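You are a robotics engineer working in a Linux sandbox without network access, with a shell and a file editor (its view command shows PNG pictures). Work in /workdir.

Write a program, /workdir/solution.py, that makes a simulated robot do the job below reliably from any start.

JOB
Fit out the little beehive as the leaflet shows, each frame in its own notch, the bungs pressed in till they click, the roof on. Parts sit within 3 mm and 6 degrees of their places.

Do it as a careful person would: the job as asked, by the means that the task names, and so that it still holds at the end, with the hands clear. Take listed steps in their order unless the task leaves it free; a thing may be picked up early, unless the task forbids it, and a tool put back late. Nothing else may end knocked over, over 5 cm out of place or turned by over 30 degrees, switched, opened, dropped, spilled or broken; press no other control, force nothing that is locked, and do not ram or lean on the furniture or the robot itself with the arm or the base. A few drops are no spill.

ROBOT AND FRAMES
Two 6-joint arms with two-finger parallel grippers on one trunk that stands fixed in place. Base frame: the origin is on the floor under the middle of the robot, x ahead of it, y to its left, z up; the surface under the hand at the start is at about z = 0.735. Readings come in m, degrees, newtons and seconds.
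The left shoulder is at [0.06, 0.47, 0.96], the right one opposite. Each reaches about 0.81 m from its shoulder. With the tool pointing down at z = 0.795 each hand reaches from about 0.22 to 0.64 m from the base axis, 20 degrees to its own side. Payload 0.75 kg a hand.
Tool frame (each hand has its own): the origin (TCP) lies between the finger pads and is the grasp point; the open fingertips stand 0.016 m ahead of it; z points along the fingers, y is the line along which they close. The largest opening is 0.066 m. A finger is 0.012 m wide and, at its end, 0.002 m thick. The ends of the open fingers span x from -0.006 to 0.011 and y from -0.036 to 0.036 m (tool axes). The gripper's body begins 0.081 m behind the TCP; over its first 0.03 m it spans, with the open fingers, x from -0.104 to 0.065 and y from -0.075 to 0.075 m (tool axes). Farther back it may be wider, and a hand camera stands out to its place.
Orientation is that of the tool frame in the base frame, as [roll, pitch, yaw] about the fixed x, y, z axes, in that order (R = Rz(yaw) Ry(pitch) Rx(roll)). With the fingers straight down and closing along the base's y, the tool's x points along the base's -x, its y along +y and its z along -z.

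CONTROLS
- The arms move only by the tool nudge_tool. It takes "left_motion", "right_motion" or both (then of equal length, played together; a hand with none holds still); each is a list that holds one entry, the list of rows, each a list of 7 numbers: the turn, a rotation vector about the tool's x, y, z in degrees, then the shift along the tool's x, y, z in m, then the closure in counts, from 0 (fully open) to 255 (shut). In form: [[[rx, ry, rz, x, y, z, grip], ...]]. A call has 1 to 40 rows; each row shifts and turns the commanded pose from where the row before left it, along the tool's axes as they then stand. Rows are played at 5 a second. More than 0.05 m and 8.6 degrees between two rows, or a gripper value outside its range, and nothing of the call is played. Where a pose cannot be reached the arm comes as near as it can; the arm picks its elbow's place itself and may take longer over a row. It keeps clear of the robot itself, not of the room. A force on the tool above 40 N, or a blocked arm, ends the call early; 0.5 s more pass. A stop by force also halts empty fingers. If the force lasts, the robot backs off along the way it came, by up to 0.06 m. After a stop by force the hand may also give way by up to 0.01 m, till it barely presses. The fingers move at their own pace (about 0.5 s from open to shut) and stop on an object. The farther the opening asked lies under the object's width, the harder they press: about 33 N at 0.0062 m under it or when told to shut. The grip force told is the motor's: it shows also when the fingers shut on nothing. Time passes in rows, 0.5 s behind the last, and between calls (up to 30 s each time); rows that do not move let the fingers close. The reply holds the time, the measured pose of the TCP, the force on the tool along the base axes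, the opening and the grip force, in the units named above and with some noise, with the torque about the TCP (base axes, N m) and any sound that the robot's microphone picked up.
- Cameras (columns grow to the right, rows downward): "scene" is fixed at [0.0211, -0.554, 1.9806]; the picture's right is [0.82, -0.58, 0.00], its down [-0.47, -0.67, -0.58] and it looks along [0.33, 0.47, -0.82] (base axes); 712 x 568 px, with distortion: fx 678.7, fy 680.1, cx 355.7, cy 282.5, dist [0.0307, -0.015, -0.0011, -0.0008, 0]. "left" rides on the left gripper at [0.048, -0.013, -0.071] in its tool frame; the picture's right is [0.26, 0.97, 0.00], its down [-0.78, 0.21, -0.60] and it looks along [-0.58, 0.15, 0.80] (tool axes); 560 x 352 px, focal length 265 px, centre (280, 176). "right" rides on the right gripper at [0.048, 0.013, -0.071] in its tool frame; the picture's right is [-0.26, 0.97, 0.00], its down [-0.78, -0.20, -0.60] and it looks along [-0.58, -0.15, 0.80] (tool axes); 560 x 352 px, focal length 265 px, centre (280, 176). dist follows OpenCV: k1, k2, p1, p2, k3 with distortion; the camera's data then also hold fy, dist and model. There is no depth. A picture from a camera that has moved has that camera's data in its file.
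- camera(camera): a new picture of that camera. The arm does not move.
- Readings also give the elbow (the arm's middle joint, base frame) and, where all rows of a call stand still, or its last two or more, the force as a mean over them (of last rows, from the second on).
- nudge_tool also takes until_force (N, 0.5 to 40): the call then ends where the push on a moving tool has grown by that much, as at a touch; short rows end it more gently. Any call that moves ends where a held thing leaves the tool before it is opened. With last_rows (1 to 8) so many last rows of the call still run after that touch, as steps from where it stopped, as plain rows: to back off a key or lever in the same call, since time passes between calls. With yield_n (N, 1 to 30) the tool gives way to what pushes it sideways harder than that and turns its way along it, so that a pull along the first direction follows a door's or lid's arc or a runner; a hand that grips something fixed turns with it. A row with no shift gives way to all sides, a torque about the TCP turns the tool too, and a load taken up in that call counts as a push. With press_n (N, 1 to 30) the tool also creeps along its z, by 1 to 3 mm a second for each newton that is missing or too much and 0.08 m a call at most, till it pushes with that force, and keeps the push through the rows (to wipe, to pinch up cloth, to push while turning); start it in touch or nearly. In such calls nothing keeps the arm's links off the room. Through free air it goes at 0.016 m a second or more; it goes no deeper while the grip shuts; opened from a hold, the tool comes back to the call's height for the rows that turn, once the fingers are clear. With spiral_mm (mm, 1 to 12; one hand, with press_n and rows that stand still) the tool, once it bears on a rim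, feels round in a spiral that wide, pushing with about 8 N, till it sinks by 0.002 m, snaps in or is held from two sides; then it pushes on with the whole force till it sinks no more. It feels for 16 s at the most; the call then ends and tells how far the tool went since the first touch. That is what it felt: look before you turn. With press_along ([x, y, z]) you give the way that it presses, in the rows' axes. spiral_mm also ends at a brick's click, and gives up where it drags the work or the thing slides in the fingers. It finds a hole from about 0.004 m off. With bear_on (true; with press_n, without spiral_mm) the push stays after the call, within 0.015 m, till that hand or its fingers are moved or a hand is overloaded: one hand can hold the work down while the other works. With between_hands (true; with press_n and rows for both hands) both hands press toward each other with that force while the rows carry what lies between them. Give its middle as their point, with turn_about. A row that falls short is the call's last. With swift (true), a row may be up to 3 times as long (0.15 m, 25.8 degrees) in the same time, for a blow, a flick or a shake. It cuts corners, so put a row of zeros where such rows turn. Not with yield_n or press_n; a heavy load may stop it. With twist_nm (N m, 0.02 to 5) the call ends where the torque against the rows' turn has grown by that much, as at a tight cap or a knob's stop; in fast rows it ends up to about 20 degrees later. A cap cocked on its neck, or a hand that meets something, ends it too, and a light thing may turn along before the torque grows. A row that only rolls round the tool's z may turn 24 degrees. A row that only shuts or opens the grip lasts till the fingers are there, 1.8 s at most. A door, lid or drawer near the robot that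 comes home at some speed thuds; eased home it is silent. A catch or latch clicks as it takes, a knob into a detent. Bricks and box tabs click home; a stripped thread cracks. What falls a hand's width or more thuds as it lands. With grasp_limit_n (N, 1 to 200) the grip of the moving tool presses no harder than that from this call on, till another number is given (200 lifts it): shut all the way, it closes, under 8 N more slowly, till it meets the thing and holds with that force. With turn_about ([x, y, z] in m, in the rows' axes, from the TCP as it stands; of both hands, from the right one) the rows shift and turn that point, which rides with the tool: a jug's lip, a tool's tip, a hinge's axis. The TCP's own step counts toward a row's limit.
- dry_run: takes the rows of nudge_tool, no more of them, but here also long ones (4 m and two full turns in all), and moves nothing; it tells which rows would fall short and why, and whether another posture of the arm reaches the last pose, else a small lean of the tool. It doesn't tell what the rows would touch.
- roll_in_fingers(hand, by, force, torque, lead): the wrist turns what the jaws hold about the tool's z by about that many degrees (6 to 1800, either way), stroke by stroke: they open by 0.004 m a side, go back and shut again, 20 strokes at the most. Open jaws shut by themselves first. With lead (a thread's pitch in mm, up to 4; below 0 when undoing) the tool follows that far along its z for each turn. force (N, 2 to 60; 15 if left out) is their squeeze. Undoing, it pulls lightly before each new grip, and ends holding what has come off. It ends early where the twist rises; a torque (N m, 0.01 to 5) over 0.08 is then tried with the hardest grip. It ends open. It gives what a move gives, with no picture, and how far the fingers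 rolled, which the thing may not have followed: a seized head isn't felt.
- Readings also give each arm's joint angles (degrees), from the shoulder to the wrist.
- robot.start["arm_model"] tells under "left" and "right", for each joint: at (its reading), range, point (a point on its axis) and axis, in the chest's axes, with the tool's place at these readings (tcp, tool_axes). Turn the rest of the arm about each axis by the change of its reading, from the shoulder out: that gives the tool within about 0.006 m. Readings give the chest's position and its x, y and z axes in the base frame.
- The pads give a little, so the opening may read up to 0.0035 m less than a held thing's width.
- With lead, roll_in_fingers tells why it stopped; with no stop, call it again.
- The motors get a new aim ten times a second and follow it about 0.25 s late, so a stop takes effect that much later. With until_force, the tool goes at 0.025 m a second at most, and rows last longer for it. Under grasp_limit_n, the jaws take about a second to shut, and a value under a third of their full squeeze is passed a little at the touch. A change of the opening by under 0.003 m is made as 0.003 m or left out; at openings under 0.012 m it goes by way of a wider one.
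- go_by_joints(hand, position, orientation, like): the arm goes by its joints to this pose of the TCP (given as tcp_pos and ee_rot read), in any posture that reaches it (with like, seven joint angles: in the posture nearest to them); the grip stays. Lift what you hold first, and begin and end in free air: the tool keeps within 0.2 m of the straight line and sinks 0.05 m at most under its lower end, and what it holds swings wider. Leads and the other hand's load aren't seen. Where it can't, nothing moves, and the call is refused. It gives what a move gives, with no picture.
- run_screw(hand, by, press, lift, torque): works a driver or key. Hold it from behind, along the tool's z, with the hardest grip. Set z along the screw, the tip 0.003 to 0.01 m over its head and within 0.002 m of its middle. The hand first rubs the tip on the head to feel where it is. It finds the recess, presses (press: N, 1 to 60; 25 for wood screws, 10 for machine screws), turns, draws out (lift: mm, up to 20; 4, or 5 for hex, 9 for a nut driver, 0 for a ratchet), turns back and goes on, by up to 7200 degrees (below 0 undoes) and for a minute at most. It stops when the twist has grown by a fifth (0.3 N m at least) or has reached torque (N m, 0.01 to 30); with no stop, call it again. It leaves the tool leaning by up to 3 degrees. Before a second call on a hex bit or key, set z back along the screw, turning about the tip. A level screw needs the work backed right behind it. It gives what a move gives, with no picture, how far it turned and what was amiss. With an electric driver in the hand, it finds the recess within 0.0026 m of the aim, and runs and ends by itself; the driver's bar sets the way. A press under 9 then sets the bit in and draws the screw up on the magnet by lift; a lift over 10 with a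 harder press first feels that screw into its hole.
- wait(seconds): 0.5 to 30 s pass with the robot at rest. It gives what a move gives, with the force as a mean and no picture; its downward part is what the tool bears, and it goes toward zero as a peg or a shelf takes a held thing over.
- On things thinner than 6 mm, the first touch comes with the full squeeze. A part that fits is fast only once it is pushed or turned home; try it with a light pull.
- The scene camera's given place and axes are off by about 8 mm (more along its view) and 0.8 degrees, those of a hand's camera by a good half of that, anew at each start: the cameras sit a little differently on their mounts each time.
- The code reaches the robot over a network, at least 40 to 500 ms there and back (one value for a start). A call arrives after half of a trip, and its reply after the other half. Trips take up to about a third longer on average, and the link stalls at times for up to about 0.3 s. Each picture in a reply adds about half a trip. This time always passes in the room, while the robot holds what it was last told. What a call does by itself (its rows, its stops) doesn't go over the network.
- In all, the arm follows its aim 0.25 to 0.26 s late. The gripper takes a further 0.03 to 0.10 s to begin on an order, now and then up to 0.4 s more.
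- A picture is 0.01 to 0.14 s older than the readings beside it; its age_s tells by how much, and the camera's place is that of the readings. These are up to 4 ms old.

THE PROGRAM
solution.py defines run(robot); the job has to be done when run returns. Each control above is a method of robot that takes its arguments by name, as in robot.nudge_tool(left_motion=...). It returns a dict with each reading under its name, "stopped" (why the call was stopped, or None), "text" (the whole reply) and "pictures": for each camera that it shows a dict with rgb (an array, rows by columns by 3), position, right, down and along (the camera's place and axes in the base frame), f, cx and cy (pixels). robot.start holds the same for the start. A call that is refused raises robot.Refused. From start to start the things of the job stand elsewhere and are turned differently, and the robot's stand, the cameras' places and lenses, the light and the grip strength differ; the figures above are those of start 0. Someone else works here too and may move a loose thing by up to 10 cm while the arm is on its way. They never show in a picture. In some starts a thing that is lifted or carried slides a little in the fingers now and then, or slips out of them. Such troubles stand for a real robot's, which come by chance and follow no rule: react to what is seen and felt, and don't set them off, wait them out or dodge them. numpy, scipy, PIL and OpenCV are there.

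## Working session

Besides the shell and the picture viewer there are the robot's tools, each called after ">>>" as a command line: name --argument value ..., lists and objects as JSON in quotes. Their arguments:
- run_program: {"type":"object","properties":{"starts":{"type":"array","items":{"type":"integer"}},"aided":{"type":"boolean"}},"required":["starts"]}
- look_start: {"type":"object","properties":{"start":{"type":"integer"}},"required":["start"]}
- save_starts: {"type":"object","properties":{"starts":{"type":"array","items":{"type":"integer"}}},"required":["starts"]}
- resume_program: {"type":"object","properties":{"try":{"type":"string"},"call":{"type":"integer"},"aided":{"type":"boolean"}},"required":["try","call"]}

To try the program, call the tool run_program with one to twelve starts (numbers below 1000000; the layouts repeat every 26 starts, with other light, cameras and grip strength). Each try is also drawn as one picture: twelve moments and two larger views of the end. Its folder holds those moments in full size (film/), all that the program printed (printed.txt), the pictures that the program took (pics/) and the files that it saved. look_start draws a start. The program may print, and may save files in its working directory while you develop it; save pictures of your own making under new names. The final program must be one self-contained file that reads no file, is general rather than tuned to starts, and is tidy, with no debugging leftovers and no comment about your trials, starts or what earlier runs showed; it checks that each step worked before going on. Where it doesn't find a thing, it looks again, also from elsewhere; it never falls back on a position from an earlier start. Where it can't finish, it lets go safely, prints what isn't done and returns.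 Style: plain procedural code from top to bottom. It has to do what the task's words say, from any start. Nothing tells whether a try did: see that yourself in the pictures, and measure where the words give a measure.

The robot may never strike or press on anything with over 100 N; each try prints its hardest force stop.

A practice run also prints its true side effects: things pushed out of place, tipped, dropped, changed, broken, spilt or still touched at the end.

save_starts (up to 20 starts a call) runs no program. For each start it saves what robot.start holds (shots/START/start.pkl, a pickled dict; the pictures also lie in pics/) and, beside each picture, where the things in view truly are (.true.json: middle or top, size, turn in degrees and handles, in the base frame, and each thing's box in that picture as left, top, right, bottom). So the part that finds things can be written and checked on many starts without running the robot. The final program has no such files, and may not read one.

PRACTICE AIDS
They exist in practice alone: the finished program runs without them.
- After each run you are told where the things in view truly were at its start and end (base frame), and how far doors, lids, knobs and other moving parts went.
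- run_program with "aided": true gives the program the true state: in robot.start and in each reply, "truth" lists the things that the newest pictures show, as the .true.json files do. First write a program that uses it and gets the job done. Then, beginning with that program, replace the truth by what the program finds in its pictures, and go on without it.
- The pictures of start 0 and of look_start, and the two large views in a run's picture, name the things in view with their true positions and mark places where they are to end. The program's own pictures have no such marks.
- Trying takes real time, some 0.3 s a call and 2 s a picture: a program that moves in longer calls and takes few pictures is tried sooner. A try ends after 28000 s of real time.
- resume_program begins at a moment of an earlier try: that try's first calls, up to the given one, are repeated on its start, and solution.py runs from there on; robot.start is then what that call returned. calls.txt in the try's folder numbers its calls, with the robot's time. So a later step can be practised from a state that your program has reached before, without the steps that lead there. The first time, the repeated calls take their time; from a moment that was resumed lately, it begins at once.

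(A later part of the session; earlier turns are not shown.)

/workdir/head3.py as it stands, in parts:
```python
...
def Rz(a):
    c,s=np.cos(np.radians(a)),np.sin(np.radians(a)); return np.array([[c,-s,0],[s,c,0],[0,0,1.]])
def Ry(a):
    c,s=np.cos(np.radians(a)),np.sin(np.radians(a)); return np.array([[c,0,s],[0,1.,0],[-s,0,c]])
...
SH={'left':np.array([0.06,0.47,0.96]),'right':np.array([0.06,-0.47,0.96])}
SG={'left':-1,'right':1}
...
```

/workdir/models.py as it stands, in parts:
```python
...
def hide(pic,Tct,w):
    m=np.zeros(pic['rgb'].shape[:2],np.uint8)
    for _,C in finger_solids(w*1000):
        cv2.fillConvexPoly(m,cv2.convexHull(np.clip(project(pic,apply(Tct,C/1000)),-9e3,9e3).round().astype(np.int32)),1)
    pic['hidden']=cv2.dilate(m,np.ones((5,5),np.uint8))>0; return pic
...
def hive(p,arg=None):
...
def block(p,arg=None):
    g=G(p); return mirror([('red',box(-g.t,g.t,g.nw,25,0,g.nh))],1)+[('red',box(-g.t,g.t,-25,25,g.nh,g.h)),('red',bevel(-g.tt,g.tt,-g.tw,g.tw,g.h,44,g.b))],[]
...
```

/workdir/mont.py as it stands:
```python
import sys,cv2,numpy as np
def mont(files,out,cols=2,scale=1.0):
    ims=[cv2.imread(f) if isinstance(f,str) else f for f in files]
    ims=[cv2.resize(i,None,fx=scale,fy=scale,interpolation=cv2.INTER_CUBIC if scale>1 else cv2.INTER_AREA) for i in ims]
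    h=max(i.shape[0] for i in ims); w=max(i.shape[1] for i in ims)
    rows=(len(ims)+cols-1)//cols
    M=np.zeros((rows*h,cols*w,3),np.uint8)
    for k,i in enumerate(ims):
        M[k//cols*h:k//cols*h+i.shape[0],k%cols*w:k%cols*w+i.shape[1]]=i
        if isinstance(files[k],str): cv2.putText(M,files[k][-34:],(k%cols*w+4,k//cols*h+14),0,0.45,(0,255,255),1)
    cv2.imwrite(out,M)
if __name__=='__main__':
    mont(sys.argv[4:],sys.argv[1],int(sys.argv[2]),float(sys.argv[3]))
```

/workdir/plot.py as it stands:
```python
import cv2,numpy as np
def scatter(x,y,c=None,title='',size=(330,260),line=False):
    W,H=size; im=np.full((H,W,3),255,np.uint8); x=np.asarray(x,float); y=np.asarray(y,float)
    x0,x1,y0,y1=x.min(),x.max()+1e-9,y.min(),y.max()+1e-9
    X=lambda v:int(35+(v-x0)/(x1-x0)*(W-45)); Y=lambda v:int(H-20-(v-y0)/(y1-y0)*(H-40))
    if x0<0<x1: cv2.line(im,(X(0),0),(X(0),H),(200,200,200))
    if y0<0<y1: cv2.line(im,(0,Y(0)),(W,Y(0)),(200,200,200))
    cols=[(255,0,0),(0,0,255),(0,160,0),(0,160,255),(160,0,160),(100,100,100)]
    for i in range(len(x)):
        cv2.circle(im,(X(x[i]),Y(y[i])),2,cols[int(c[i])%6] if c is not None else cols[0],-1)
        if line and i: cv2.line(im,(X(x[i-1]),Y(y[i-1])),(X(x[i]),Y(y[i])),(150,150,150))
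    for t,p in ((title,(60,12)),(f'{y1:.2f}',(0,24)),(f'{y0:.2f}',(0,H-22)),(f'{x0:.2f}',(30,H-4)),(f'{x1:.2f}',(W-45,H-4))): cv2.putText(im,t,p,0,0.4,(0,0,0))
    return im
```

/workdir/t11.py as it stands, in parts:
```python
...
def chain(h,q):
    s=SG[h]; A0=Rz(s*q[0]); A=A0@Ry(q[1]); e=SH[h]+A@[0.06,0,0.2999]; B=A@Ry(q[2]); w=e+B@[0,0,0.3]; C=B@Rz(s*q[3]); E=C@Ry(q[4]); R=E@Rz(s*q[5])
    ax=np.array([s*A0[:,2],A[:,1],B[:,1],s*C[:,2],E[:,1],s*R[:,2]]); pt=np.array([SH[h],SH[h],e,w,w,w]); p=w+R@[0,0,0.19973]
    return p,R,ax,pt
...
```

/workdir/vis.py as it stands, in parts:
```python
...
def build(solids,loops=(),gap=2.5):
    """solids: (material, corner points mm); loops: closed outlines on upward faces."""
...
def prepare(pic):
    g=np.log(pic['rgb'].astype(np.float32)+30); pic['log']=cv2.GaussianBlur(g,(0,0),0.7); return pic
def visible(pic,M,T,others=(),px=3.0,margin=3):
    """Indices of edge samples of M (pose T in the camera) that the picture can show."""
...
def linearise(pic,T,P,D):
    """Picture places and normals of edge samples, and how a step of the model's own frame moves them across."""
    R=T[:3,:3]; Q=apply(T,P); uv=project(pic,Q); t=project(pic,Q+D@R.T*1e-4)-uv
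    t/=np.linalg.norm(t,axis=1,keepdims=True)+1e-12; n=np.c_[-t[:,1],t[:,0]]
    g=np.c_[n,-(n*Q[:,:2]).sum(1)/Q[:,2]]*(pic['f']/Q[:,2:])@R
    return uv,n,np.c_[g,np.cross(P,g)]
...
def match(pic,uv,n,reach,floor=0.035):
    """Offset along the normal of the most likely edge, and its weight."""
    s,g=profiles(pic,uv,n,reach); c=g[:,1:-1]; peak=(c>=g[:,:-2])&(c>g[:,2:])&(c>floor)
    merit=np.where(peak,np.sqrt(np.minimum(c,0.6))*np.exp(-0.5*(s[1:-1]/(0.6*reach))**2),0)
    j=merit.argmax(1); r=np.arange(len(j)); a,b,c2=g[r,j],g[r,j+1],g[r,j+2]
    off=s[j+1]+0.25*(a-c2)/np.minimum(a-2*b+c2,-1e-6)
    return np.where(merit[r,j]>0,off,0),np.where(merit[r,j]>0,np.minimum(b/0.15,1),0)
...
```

```bash
cd /workdir && cat > t12.py <<'E'
from t11 import *
from mont import mont
D=pickle.load(open('v/kin2.pkl','rb'))
def jac(h,q):
    p,R,ax,pt=chain(h,q); return np.radians(np.r_[np.cross(ax,p-pt).T*1000,ax.T*57.3])
def feats(d,kind):
    J=jac(d['h'],d['q']); F=[J]; q=np.radians(d['q'])
    if 'c' in kind: F.append((J*d['tq'])[:,1:])
    if 's' in kind: F.append((J*np.tanh(d['tq']/0.03))[:,3:])
    if 'g' in kind: F.append(J*q)
    if 'w' in kind: F+=[J*np.sin(q),J*np.cos(q)]
    if 'v' in kind: F+=[J*np.sin(2*q),J*np.cos(2*q)]
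    R=d['tool'][:3,:3]
    if 't' in kind: F.append(np.block([[R,0*R],[0*R,R]]))
    if 'b' in kind:
        p=(d['tool'][:3,3]-H[:3,3])*1000; S=np.radians(np.array([[0,p[2],-p[1]],[-p[2],0,p[0]],[p[1],-p[0],0]])); F.append(np.block([[np.eye(3),S],[0*S,np.eye(3)]]))
    return np.hstack(F)
for d in D:
    X=H@inv(d['T'])@d['Tct']; d['e']=np.r_[(X[:3,3]-d['tool'][:3,3])*1000,Ro.from_matrix(X[:3,:3]@d['tool'][:3,:3].T).as_rotvec(degrees=True)]
W=np.array([1,1,1,4,4,4.])
if __name__=='__main__':
 for s in (16,4):
  for h in SH:
    B=[d for d in D if d['s']==s and d['h']==h and d['tag']=='rand']; E=np.array([d['e'] for d in B]); print(s,h,'raw rms',np.sqrt((E**2).mean(0)).round(2))
    for kind in ('','c','cs','cg','cw','cwv','ct','cb','ctb','csgtb'):
        F=np.array([feats(d,kind) for d in B]); A=(F*W[:,None]).reshape(-1,F.shape[2]); x=np.linalg.solve(A.T@A+np.eye(A.shape[1])*0.03,A.T@(E*W).ravel()); r=E-F@x
        print(f'  {kind:6}',r.std(0).round(2),x.round(2) if kind in('cs','cg','ct') else '')
E
python3 t12.py
```

```text
16 left raw rms [1.47 1.7  2.81 1.58 1.38 2.28]
         [0.54 0.42 0.47 0.11 0.11 0.07] 
  c      [0.48 0.39 0.46 0.07 0.08 0.08] 
  cs     [0.48 0.39 0.46 0.07 0.08 0.08] [ 0.41  0.   -0.04 -1.18  0.5  -2.    0.   -0.1   0.49  0.58  0.3   0.01 -0.02  0.03]
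  cg     [0.38 0.4  0.44 0.07 0.08 0.08] [ 0.35 -0.73 -0.08 -1.18  0.52 -2.01  0.14 -0.16  0.44  0.54  0.62  0.08 -0.55  0.15 -0.02  0.04 -0.  ]
  cw     [0.35 0.41 0.43 0.07 0.08 0.08] 
  cwv    [0.34 0.4  0.41 0.08 0.09 0.08] 
  ct     [0.41 0.4  0.48 0.07 0.06 0.05] [ 0.41  0.1  -0.26 -1.16  0.5  -1.14  0.   -0.05  0.41  0.36  0.45 -0.07  0.02 -0.5  -0.08  0.03  0.87]
  cb     [0.36 0.39 0.26 0.07 0.09 0.07] 
  ctb    [0.25 0.34 0.25 0.06 0.06 0.05] 
  csgtb  [0.24 0.34 0.24 0.06 0.06 0.05] 
16 right raw rms [3.57 5.29 5.4  2.53 1.55 1.99]
         [1.62 1.33 1.27 0.15 0.2  0.14] 
  c      [1.53 1.22 0.47 0.22 0.26 0.13] 
  cs     [1.52 1.22 0.49 0.22 0.25 0.12] [-0.68 -1.98  2.03  2.34 -1.82  0.89  0.08 -0.12  0.74  0.15  0.1  -0.08  0.12  0.04]
  cg     [0.74 0.68 0.48 0.17 0.2  0.15] [-1.33 -1.96  2.17  2.34 -1.48  0.9   0.09 -0.25 -0.28 -0.05  0.78  0.85  0.04  0.12 -0.19  0.11  0.01]
  cw     [0.73 0.59 0.51 0.16 0.19 0.14] 
  cwv    [0.73 0.58 0.49 0.17 0.19 0.14] 
  ct     [0.6  0.55 0.42 0.11 0.11 0.08] [-0.68 -1.    0.85  2.35 -1.67  0.3   0.05  0.05  0.01 -0.01  0.37  0.56  0.11 -4.7   0.08 -0.19  0.59]
  cb     [0.54 0.62 0.46 0.17 0.2  0.13] 
  ctb    [0.37 0.49 0.37 0.11 0.1  0.08] 
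  csgtb  [0.35 0.47 0.39 0.11 0.1  0.07] 
4 left raw rms [3.22 5.61 5.23 3.15 2.87 3.55]
         [0.53 0.39 0.43 0.12 0.16 0.08] 
  c      [0.55 0.42 0.37 0.13 0.15 0.07] 
  cs     [0.56 0.44 0.35 0.13 0.14 0.07] [ 1.15  0.58  0.01 -3.36  0.24 -2.2  -0.03 -0.17 -0.16  0.12  0.41  0.12  0.04  0.04]
  cg     [0.42 0.34 0.35 0.13 0.13 0.09] [ 1.22 -0.08 -0.05 -3.35  0.24 -2.22  0.1  -0.17 -0.3   0.39  1.17 -0.09 -0.53  0.06 -0.23 -0.04  0.03]
  cw     [0.39 0.33 0.3  0.12 0.14 0.09] 
  cwv    [0.37 0.3  0.3  0.11 0.13 0.09] 
  ct     [0.55 0.35 0.36 0.07 0.1  0.07] [ 1.15  0.5   0.01 -3.34  0.27 -1.53 -0.02 -0.16  0.38  0.43  0.88 -0.41 -0.12  0.4  -0.01 -0.17  0.67]
  cb     [0.38 0.29 0.26 0.11 0.09 0.07] 
  ctb    [0.28 0.25 0.26 0.05 0.06 0.05] 
  csgtb  [0.27 0.25 0.25 0.05 0.06 0.04] 
4 right raw rms [1.2  1.21 1.69 2.45 1.34 2.16]
         [0.63 1.22 0.92 0.1  0.18 0.12] 
  c      [0.78 1.15 0.85 0.14 0.12 0.1 ] 
  cs     [0.78 1.13 0.86 0.14 0.11 0.11] [ 0.2   0.39  0.78 -1.23  0.51 -2.39 -0.03 -0.21 -0.32  0.1  -0.28 -0.01 -0.04  0.13]
  cg     [0.59 0.98 0.82 0.16 0.13 0.14] [ 0.06 -0.74 -0.27 -1.25  0.51 -2.36  0.18 -0.18 -0.56  0.03  1.22  0.18 -0.53  0.52 -0.06  0.19  0.  ]
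  cw     [0.59 0.95 0.76 0.16 0.15 0.15] 
  cwv    [0.56 0.93 0.75 0.17 0.15 0.14] 
  ct     [0.52 1.2  0.83 0.14 0.09 0.11] [ 0.19  0.74  0.43 -1.22  0.55 -1.08 -0.04 -0.17 -0.55 -0.2   1.1   0.36 -0.21 -1.58  0.07 -0.05 -1.3 ]
  cb     [0.37 0.44 0.34 0.11 0.1  0.07] 
  ctb    [0.23 0.36 0.31 0.08 0.07 0.05] 
  csgtb  [0.22 0.36 0.3  0.08 0.07 0.05] 
```

```bash
cd /workdir && cat > t13.py <<'E'
from t12 import *
for s in (16,4):
    B=[d for d in D if d['s']==s and d['tag']=='rand']; E=np.array([d['e'] for d in B])
    for sc in (1e-4,0.3):
        F=[]
        for d in B:
            f=feats(d,'ctb'); z=np.zeros((6,17)); F.append(np.hstack([f[:,:17],z,f[:,17:]] if d['h']=='left' else [z,f[:,:17],f[:,17:]]))
        F=np.array(F); A=(F*W[:,None]*3).reshape(-1,F.shape[2]); sig=np.r_[np.tile([1,1,1,3,2,3,sc*.3,sc*.5,sc*3,sc*3,sc*3,3,3,3,.5,.5,.3],2),3,3,1,.1,.1,1]
        N=A.T@A+np.diag(sig**-2.); x=np.linalg.solve(N,A.T@(E*W*3).ravel()); r=E-F@x; sd=np.sqrt(np.diag(np.linalg.inv(N)))
        print(s,sc,'res',r.std(0).round(2),'hive',x[34:].round(2))
        for k in (0,17): print('   off',x[k:k+6].round(2),'c',x[k+6:k+11].round(2),'tool',x[k+11:k+17].round(2))
print(sd.round(2))
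E
python3 t13.py
```

```text
16 0.0001 res [0.35 0.48 0.4  0.1  0.11 0.07] hive [-1.49 -2.67 -1.78 -0.08  0.22 -0.15]
   off [ 0.23 -0.08 -0.25 -1.23  0.49 -2.09] c [0. 0. 0. 0. 0.] tool [ 0.18 -0.02 -1.53 -0.1   0.03  0.01]
   off [-0.58 -0.53  0.62  2.33 -1.6   0.81] c [ 0. -0. -0. -0.  0.] tool [ 0.54  0.03 -3.89  0.08 -0.19  0.01]
16 0.3 res [0.36 0.46 0.33 0.09 0.09 0.06] hive [-0.94 -2.99 -1.74 -0.09  0.19 -0.16]
   off [ 0.24 -0.28 -0.15 -1.24  0.49 -2.07] c [ 0.02 -0.    0.37  0.19  0.21] tool [ 0.09 -0.03 -1.47 -0.09  0.01  0.02]
   off [-0.54 -0.7   0.7   2.33 -1.6   0.85] c [ 0.02 -0.01 -0.26 -0.15  0.56] tool [ 0.58  0.07 -4.08  0.08 -0.17  0.01]
4 0.0001 res [0.38 0.4  0.44 0.12 0.17 0.08] hive [ 3.24  0.3   4.   -0.14 -0.25  0.17]
   off [ 1.34  0.51 -0.25 -3.31  0.13 -2.17] c [-0. -0.  0.  0. -0.] tool [-0.28 -0.02 -0.02 -0.01 -0.14 -0.01]
   off [ 0.31  0.21  0.52 -1.18  0.24 -2.01] c [-0. -0. -0. -0.  0.] tool [ 0.15 -0.05 -0.75  0.06 -0.07 -0.03]
4 0.3 res [0.41 0.43 0.41 0.08 0.1  0.06] hive [ 3.49 -0.9   4.66 -0.2  -0.3   0.14]
   off [ 1.28  0.37  0.08 -3.33  0.12 -2.16] c [ 0.   -0.06  0.85  0.53  0.13] tool [-0.49 -0.04  0.42  0.01 -0.18  0.02]
   off [ 0.37  0.53  0.37 -1.17  0.26 -1.95] c [-0.03  0.01 -0.09 -0.21  0.34] tool [ 0.17 -0.04 -0.54  0.05 -0.06 -0.03]
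[0.02 0.06 0.11 0.02 0.02 0.3  0.01 0.03 0.05 0.07 0.2  0.06 0.06 0.16 0.01 0.01 0.3  0.02 0.06 0.09 0.02 0.02 0.3  0.   0.02 0.05 0.06 0.17 0.06 0.05 0.16 0.01 0.01 0.3  0.2  0.25 0.19 0.01 0.02
 0.01]
```

```bash
cd /workdir && cat > t14.py <<'E'
from models import *
D=pickle.load(open('v/kin2.pkl','rb')); p,_=pickle.load(open('v/hivefit3.pkl','rb')); M=build(*hive(p))
for s in (16,4):
    LOG,st=pickle.load(open(f'runs/012_start{s}/log.pkl','rb'))
    for h in SH:
        rs=[r for r in LOG if r['h']==h and not r['tag'].startswith('grip')]; ds=[d for d in D if d['s']==s and d['h']==h]; N=np.zeros((5,5)); b=np.zeros(5)
        for r,d in zip(rs,ds):
            if d['tag']!='rand': continue
            pic=hide(prepare(dict(r['pictures'][h])),d['Tct'],0.066); T=d['T']; i=visible(pic,M,T); uv,n,J=linearise(pic,T,M['P'][i],M['D'][i]); off,w=match(pic,uv,n,2); w=w/(1+(off/0.6)**2)**2
            c=uv-[279.5,175.5]; K=np.c_[(n*c).sum(1)/100,n,(n*c).sum(1)*(c*c).sum(1)/265**2/100,n[:,1]*c[:,1]/100]
            Q=np.linalg.solve((J.T*w)@J,(J.T*w)); K=K-J@(Q@K); o=off-J@(Q@off); N+=(K.T*w)@K; b+=(K.T*w)@o
        print(s,h,'f%,cx,cy,k1%,asp%',np.linalg.solve(N,b),np.sqrt(np.diag(np.linalg.inv(N)))*0.5,pic['f'],pic['cx'],pic['cy'])
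E
python3 t14.py
```

```text
16 left f%,cx,cy,k1%,asp% [-0.196  0.066  0.274 -0.221  0.031] [0.047 0.071 0.149 0.065 0.015] 265.2 280.0 176.0
16 right f%,cx,cy,k1%,asp% [-0.169  0.033  0.251 -0.191 -0.001] [0.047 0.07  0.185 0.065 0.02 ] 265.2 280.0 176.0
4 left f%,cx,cy,k1%,asp% [-0.197  0.186  0.358 -0.279  0.025] [0.039 0.062 0.114 0.048 0.013] 265.2 280.0 176.0
4 right f%,cx,cy,k1%,asp% [-0.156  0.055  0.227 -0.203  0.009] [0.042 0.062 0.181 0.059 0.02 ] 265.2 280.0 176.0
```

```bash
cd /workdir
cat > t15.py <<'E'
from t12 import *
def S(p): return np.array([[0,-p[2],p[1]],[p[2],0,-p[0]],[-p[1],p[0],0]])
def frames(h,q):
    s=SG[h]; A0=Rz(s*q[0]); A=A0@Ry(q[1]); e=SH[h]+A@[0.06,0,0.2999]; B=A@Ry(q[2]); w=e+B@[0,0,0.3]; C=B@Rz(s*q[3]); E=C@Ry(q[4]); R=E@Rz(s*q[5])
    return [(np.eye(3),SH[h]),(A0,SH[h]),(A,e),(B,w),(C,w),(E,w),(R,w+R@[0,0,0.19973])]
def F_(d,sg):
    J=jac(d['h'],d['q']); fr=frames(d['h'],d['q']); p=fr[-1][1]; q=np.radians(d['q'])
    blk=lambda R,o:np.block([[R,-np.radians(S((p-o)*1000))@R],[0*R,R]])
    cols=[(J,[1,1,1,3,2,3]),((J*d['tq'])[:,1:],sg['c']*np.array([.1,.2,1,1,1])),((J*np.tanh(d['tq']/0.05))[:,3:],[sg['s']]*3),(J*q,[sg['g']]*6),(J*np.sin(q),[sg['w']]*6),(J*np.cos(q),[sg['w']]*6),(blk(*fr[0]),[4,4,4,.3,.3,.5]),(blk(*fr[6]),[1,1,3,.2,.2,.2])]
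    cols+=[(blk(*f),[sg['l']]*3+[sg['a']]*3) for f in fr[1:6]]
    return np.hstack([c*np.array(s) for c,s in cols])
for d in D:
    X=H@inv(d['T'])@d['Tct']; Jm=np.block([[-np.eye(3)*1000,S(X[:3,3]-H[:3,3])*1000],[np.zeros((3,3)),-np.eye(3)*57.3]]); d['C']=Jm@np.linalg.inv(d['A'])@Jm.T
print('vision sd',np.median([np.sqrt(np.diag(d['C'])) for d in D],0))
def ll(sg,ret=False):
    tot=0; out=[]
    for s in (16,4):
        for h in SH:
            B=[d for d in D if d['s']==s and d['h']==h and d['tag']=='rand']; F=np.vstack([F_(d,sg) for d in B]); e=np.concatenate([d['e'] for d in B]); K=F@F.T; N=np.zeros_like(K)
            for i,d in enumerate(B): N[6*i:6*i+6,6*i:6*i+6]=d['C']*sg['v']**2+np.diag([sg['np']**2]*3+[sg['nr']**2]*3)
            a=np.linalg.solve(K+N,e); tot+=0.5*(e@a+np.linalg.slogdet(K+N)[1]); out.append(((F.T@a),(N@a).reshape(-1,6).std(0)))
    return out if ret else tot
sg=dict(c=.5,s=.05,g=.1,w=.1,l=.5,a=.1,v=1,np=.1,nr=.03); best=ll(sg)
for it in range(4):
    for k in sg:
        for m in (0.5,2) if it<3 else (0.7,1.4):
            t={**sg,k:sg[k]*m}; v=ll(t)
            if v<best: best,sg=v,t; break
print(best,sg)
for x,r in ll(sg,True): print(r.round(2),'off',(x[:6]*[1,1,1,3,2,3]).round(2),'c',(x[6:11]*sg['c']*[.1,.2,1,1,1] if 0 else x[6:11]*sg['c']*np.array([.1,.2,1,1,1])).round(2),'s',(x[11:14]*sg['s']).round(2),'base',(x[32:38]*[4,4,4,.3,.3,.5]).round(2),'tool',(x[38:44]*[1,1,3,.2,.2,.2]).round(2))
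for k in 'csgwla': print(k,round(ll({**sg,k:1e-4})-best,1))
E
time python3 t15.py
```

```text
vision sd [0.33  0.408 0.335 0.108 0.092 0.077]
-1315.8385512278765 {'c': 0.04375, 's': 0.017499999999999998, 'g': 0.008749999999999999, 'w': 0.034999999999999996, 'l': 0.04375, 'a': 0.05, 'v': 0.7, 'np': 0.1, 'nr': 0.020999999999999998}
[0.22 0.33 0.25 0.06 0.06 0.05] off [ 0.36 -0.36 -0.32 -1.2   0.54 -2.08] c [ 0.    0.   -0.02  0.    0.02] s [-0.01 -0.    0.02] base [ 0.74 -0.52 -0.4   0.16  0.48 -0.09] tool [ 0.14 -0.06 -1.66 -0.11  0.03  0.01]
[0.31 0.52 0.42 0.1  0.09 0.07] off [-0.49 -0.24  0.61  2.34 -1.6   0.83] c [ 0.    0.   -0.03 -0.01  0.01] s [-0.02 -0.    0.02] base [-1.99 -2.76  1.89 -0.    0.08 -0.12] tool [ 0.34  0.03 -3.11  0.08 -0.15  0.  ]
[0.23 0.24 0.25 0.05 0.05 0.04] off [ 0.79 -0.25 -0.2  -3.36  0.25 -2.38] c [ 0.   -0.   -0.05 -0.02  0.01] s [-0.01  0.    0.01] base [ 0.33 -2.47  0.24  0.3   0.44 -0.2 ] tool [-0.2   0.01 -1.09 -0.03 -0.13  0.01]
[0.19 0.37 0.32 0.08 0.07 0.05] off [ 0.39  0.14  0.67 -1.13  0.33 -2.01] c [ 0.   -0.   -0.02  0.01  0.02] s [-0.01 -0.01  0.02] base [ 4.8   0.15  1.55 -0.16 -0.43  0.1 ] tool [ 0.15 -0.08 -1.69  0.04 -0.06 -0.01]
c -0.9
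s 2.8
g -0.8
w 17.1
l -0.2
a 36.4
real	0m3.205s
user	0m5.819s
sys	0m0.149s
```

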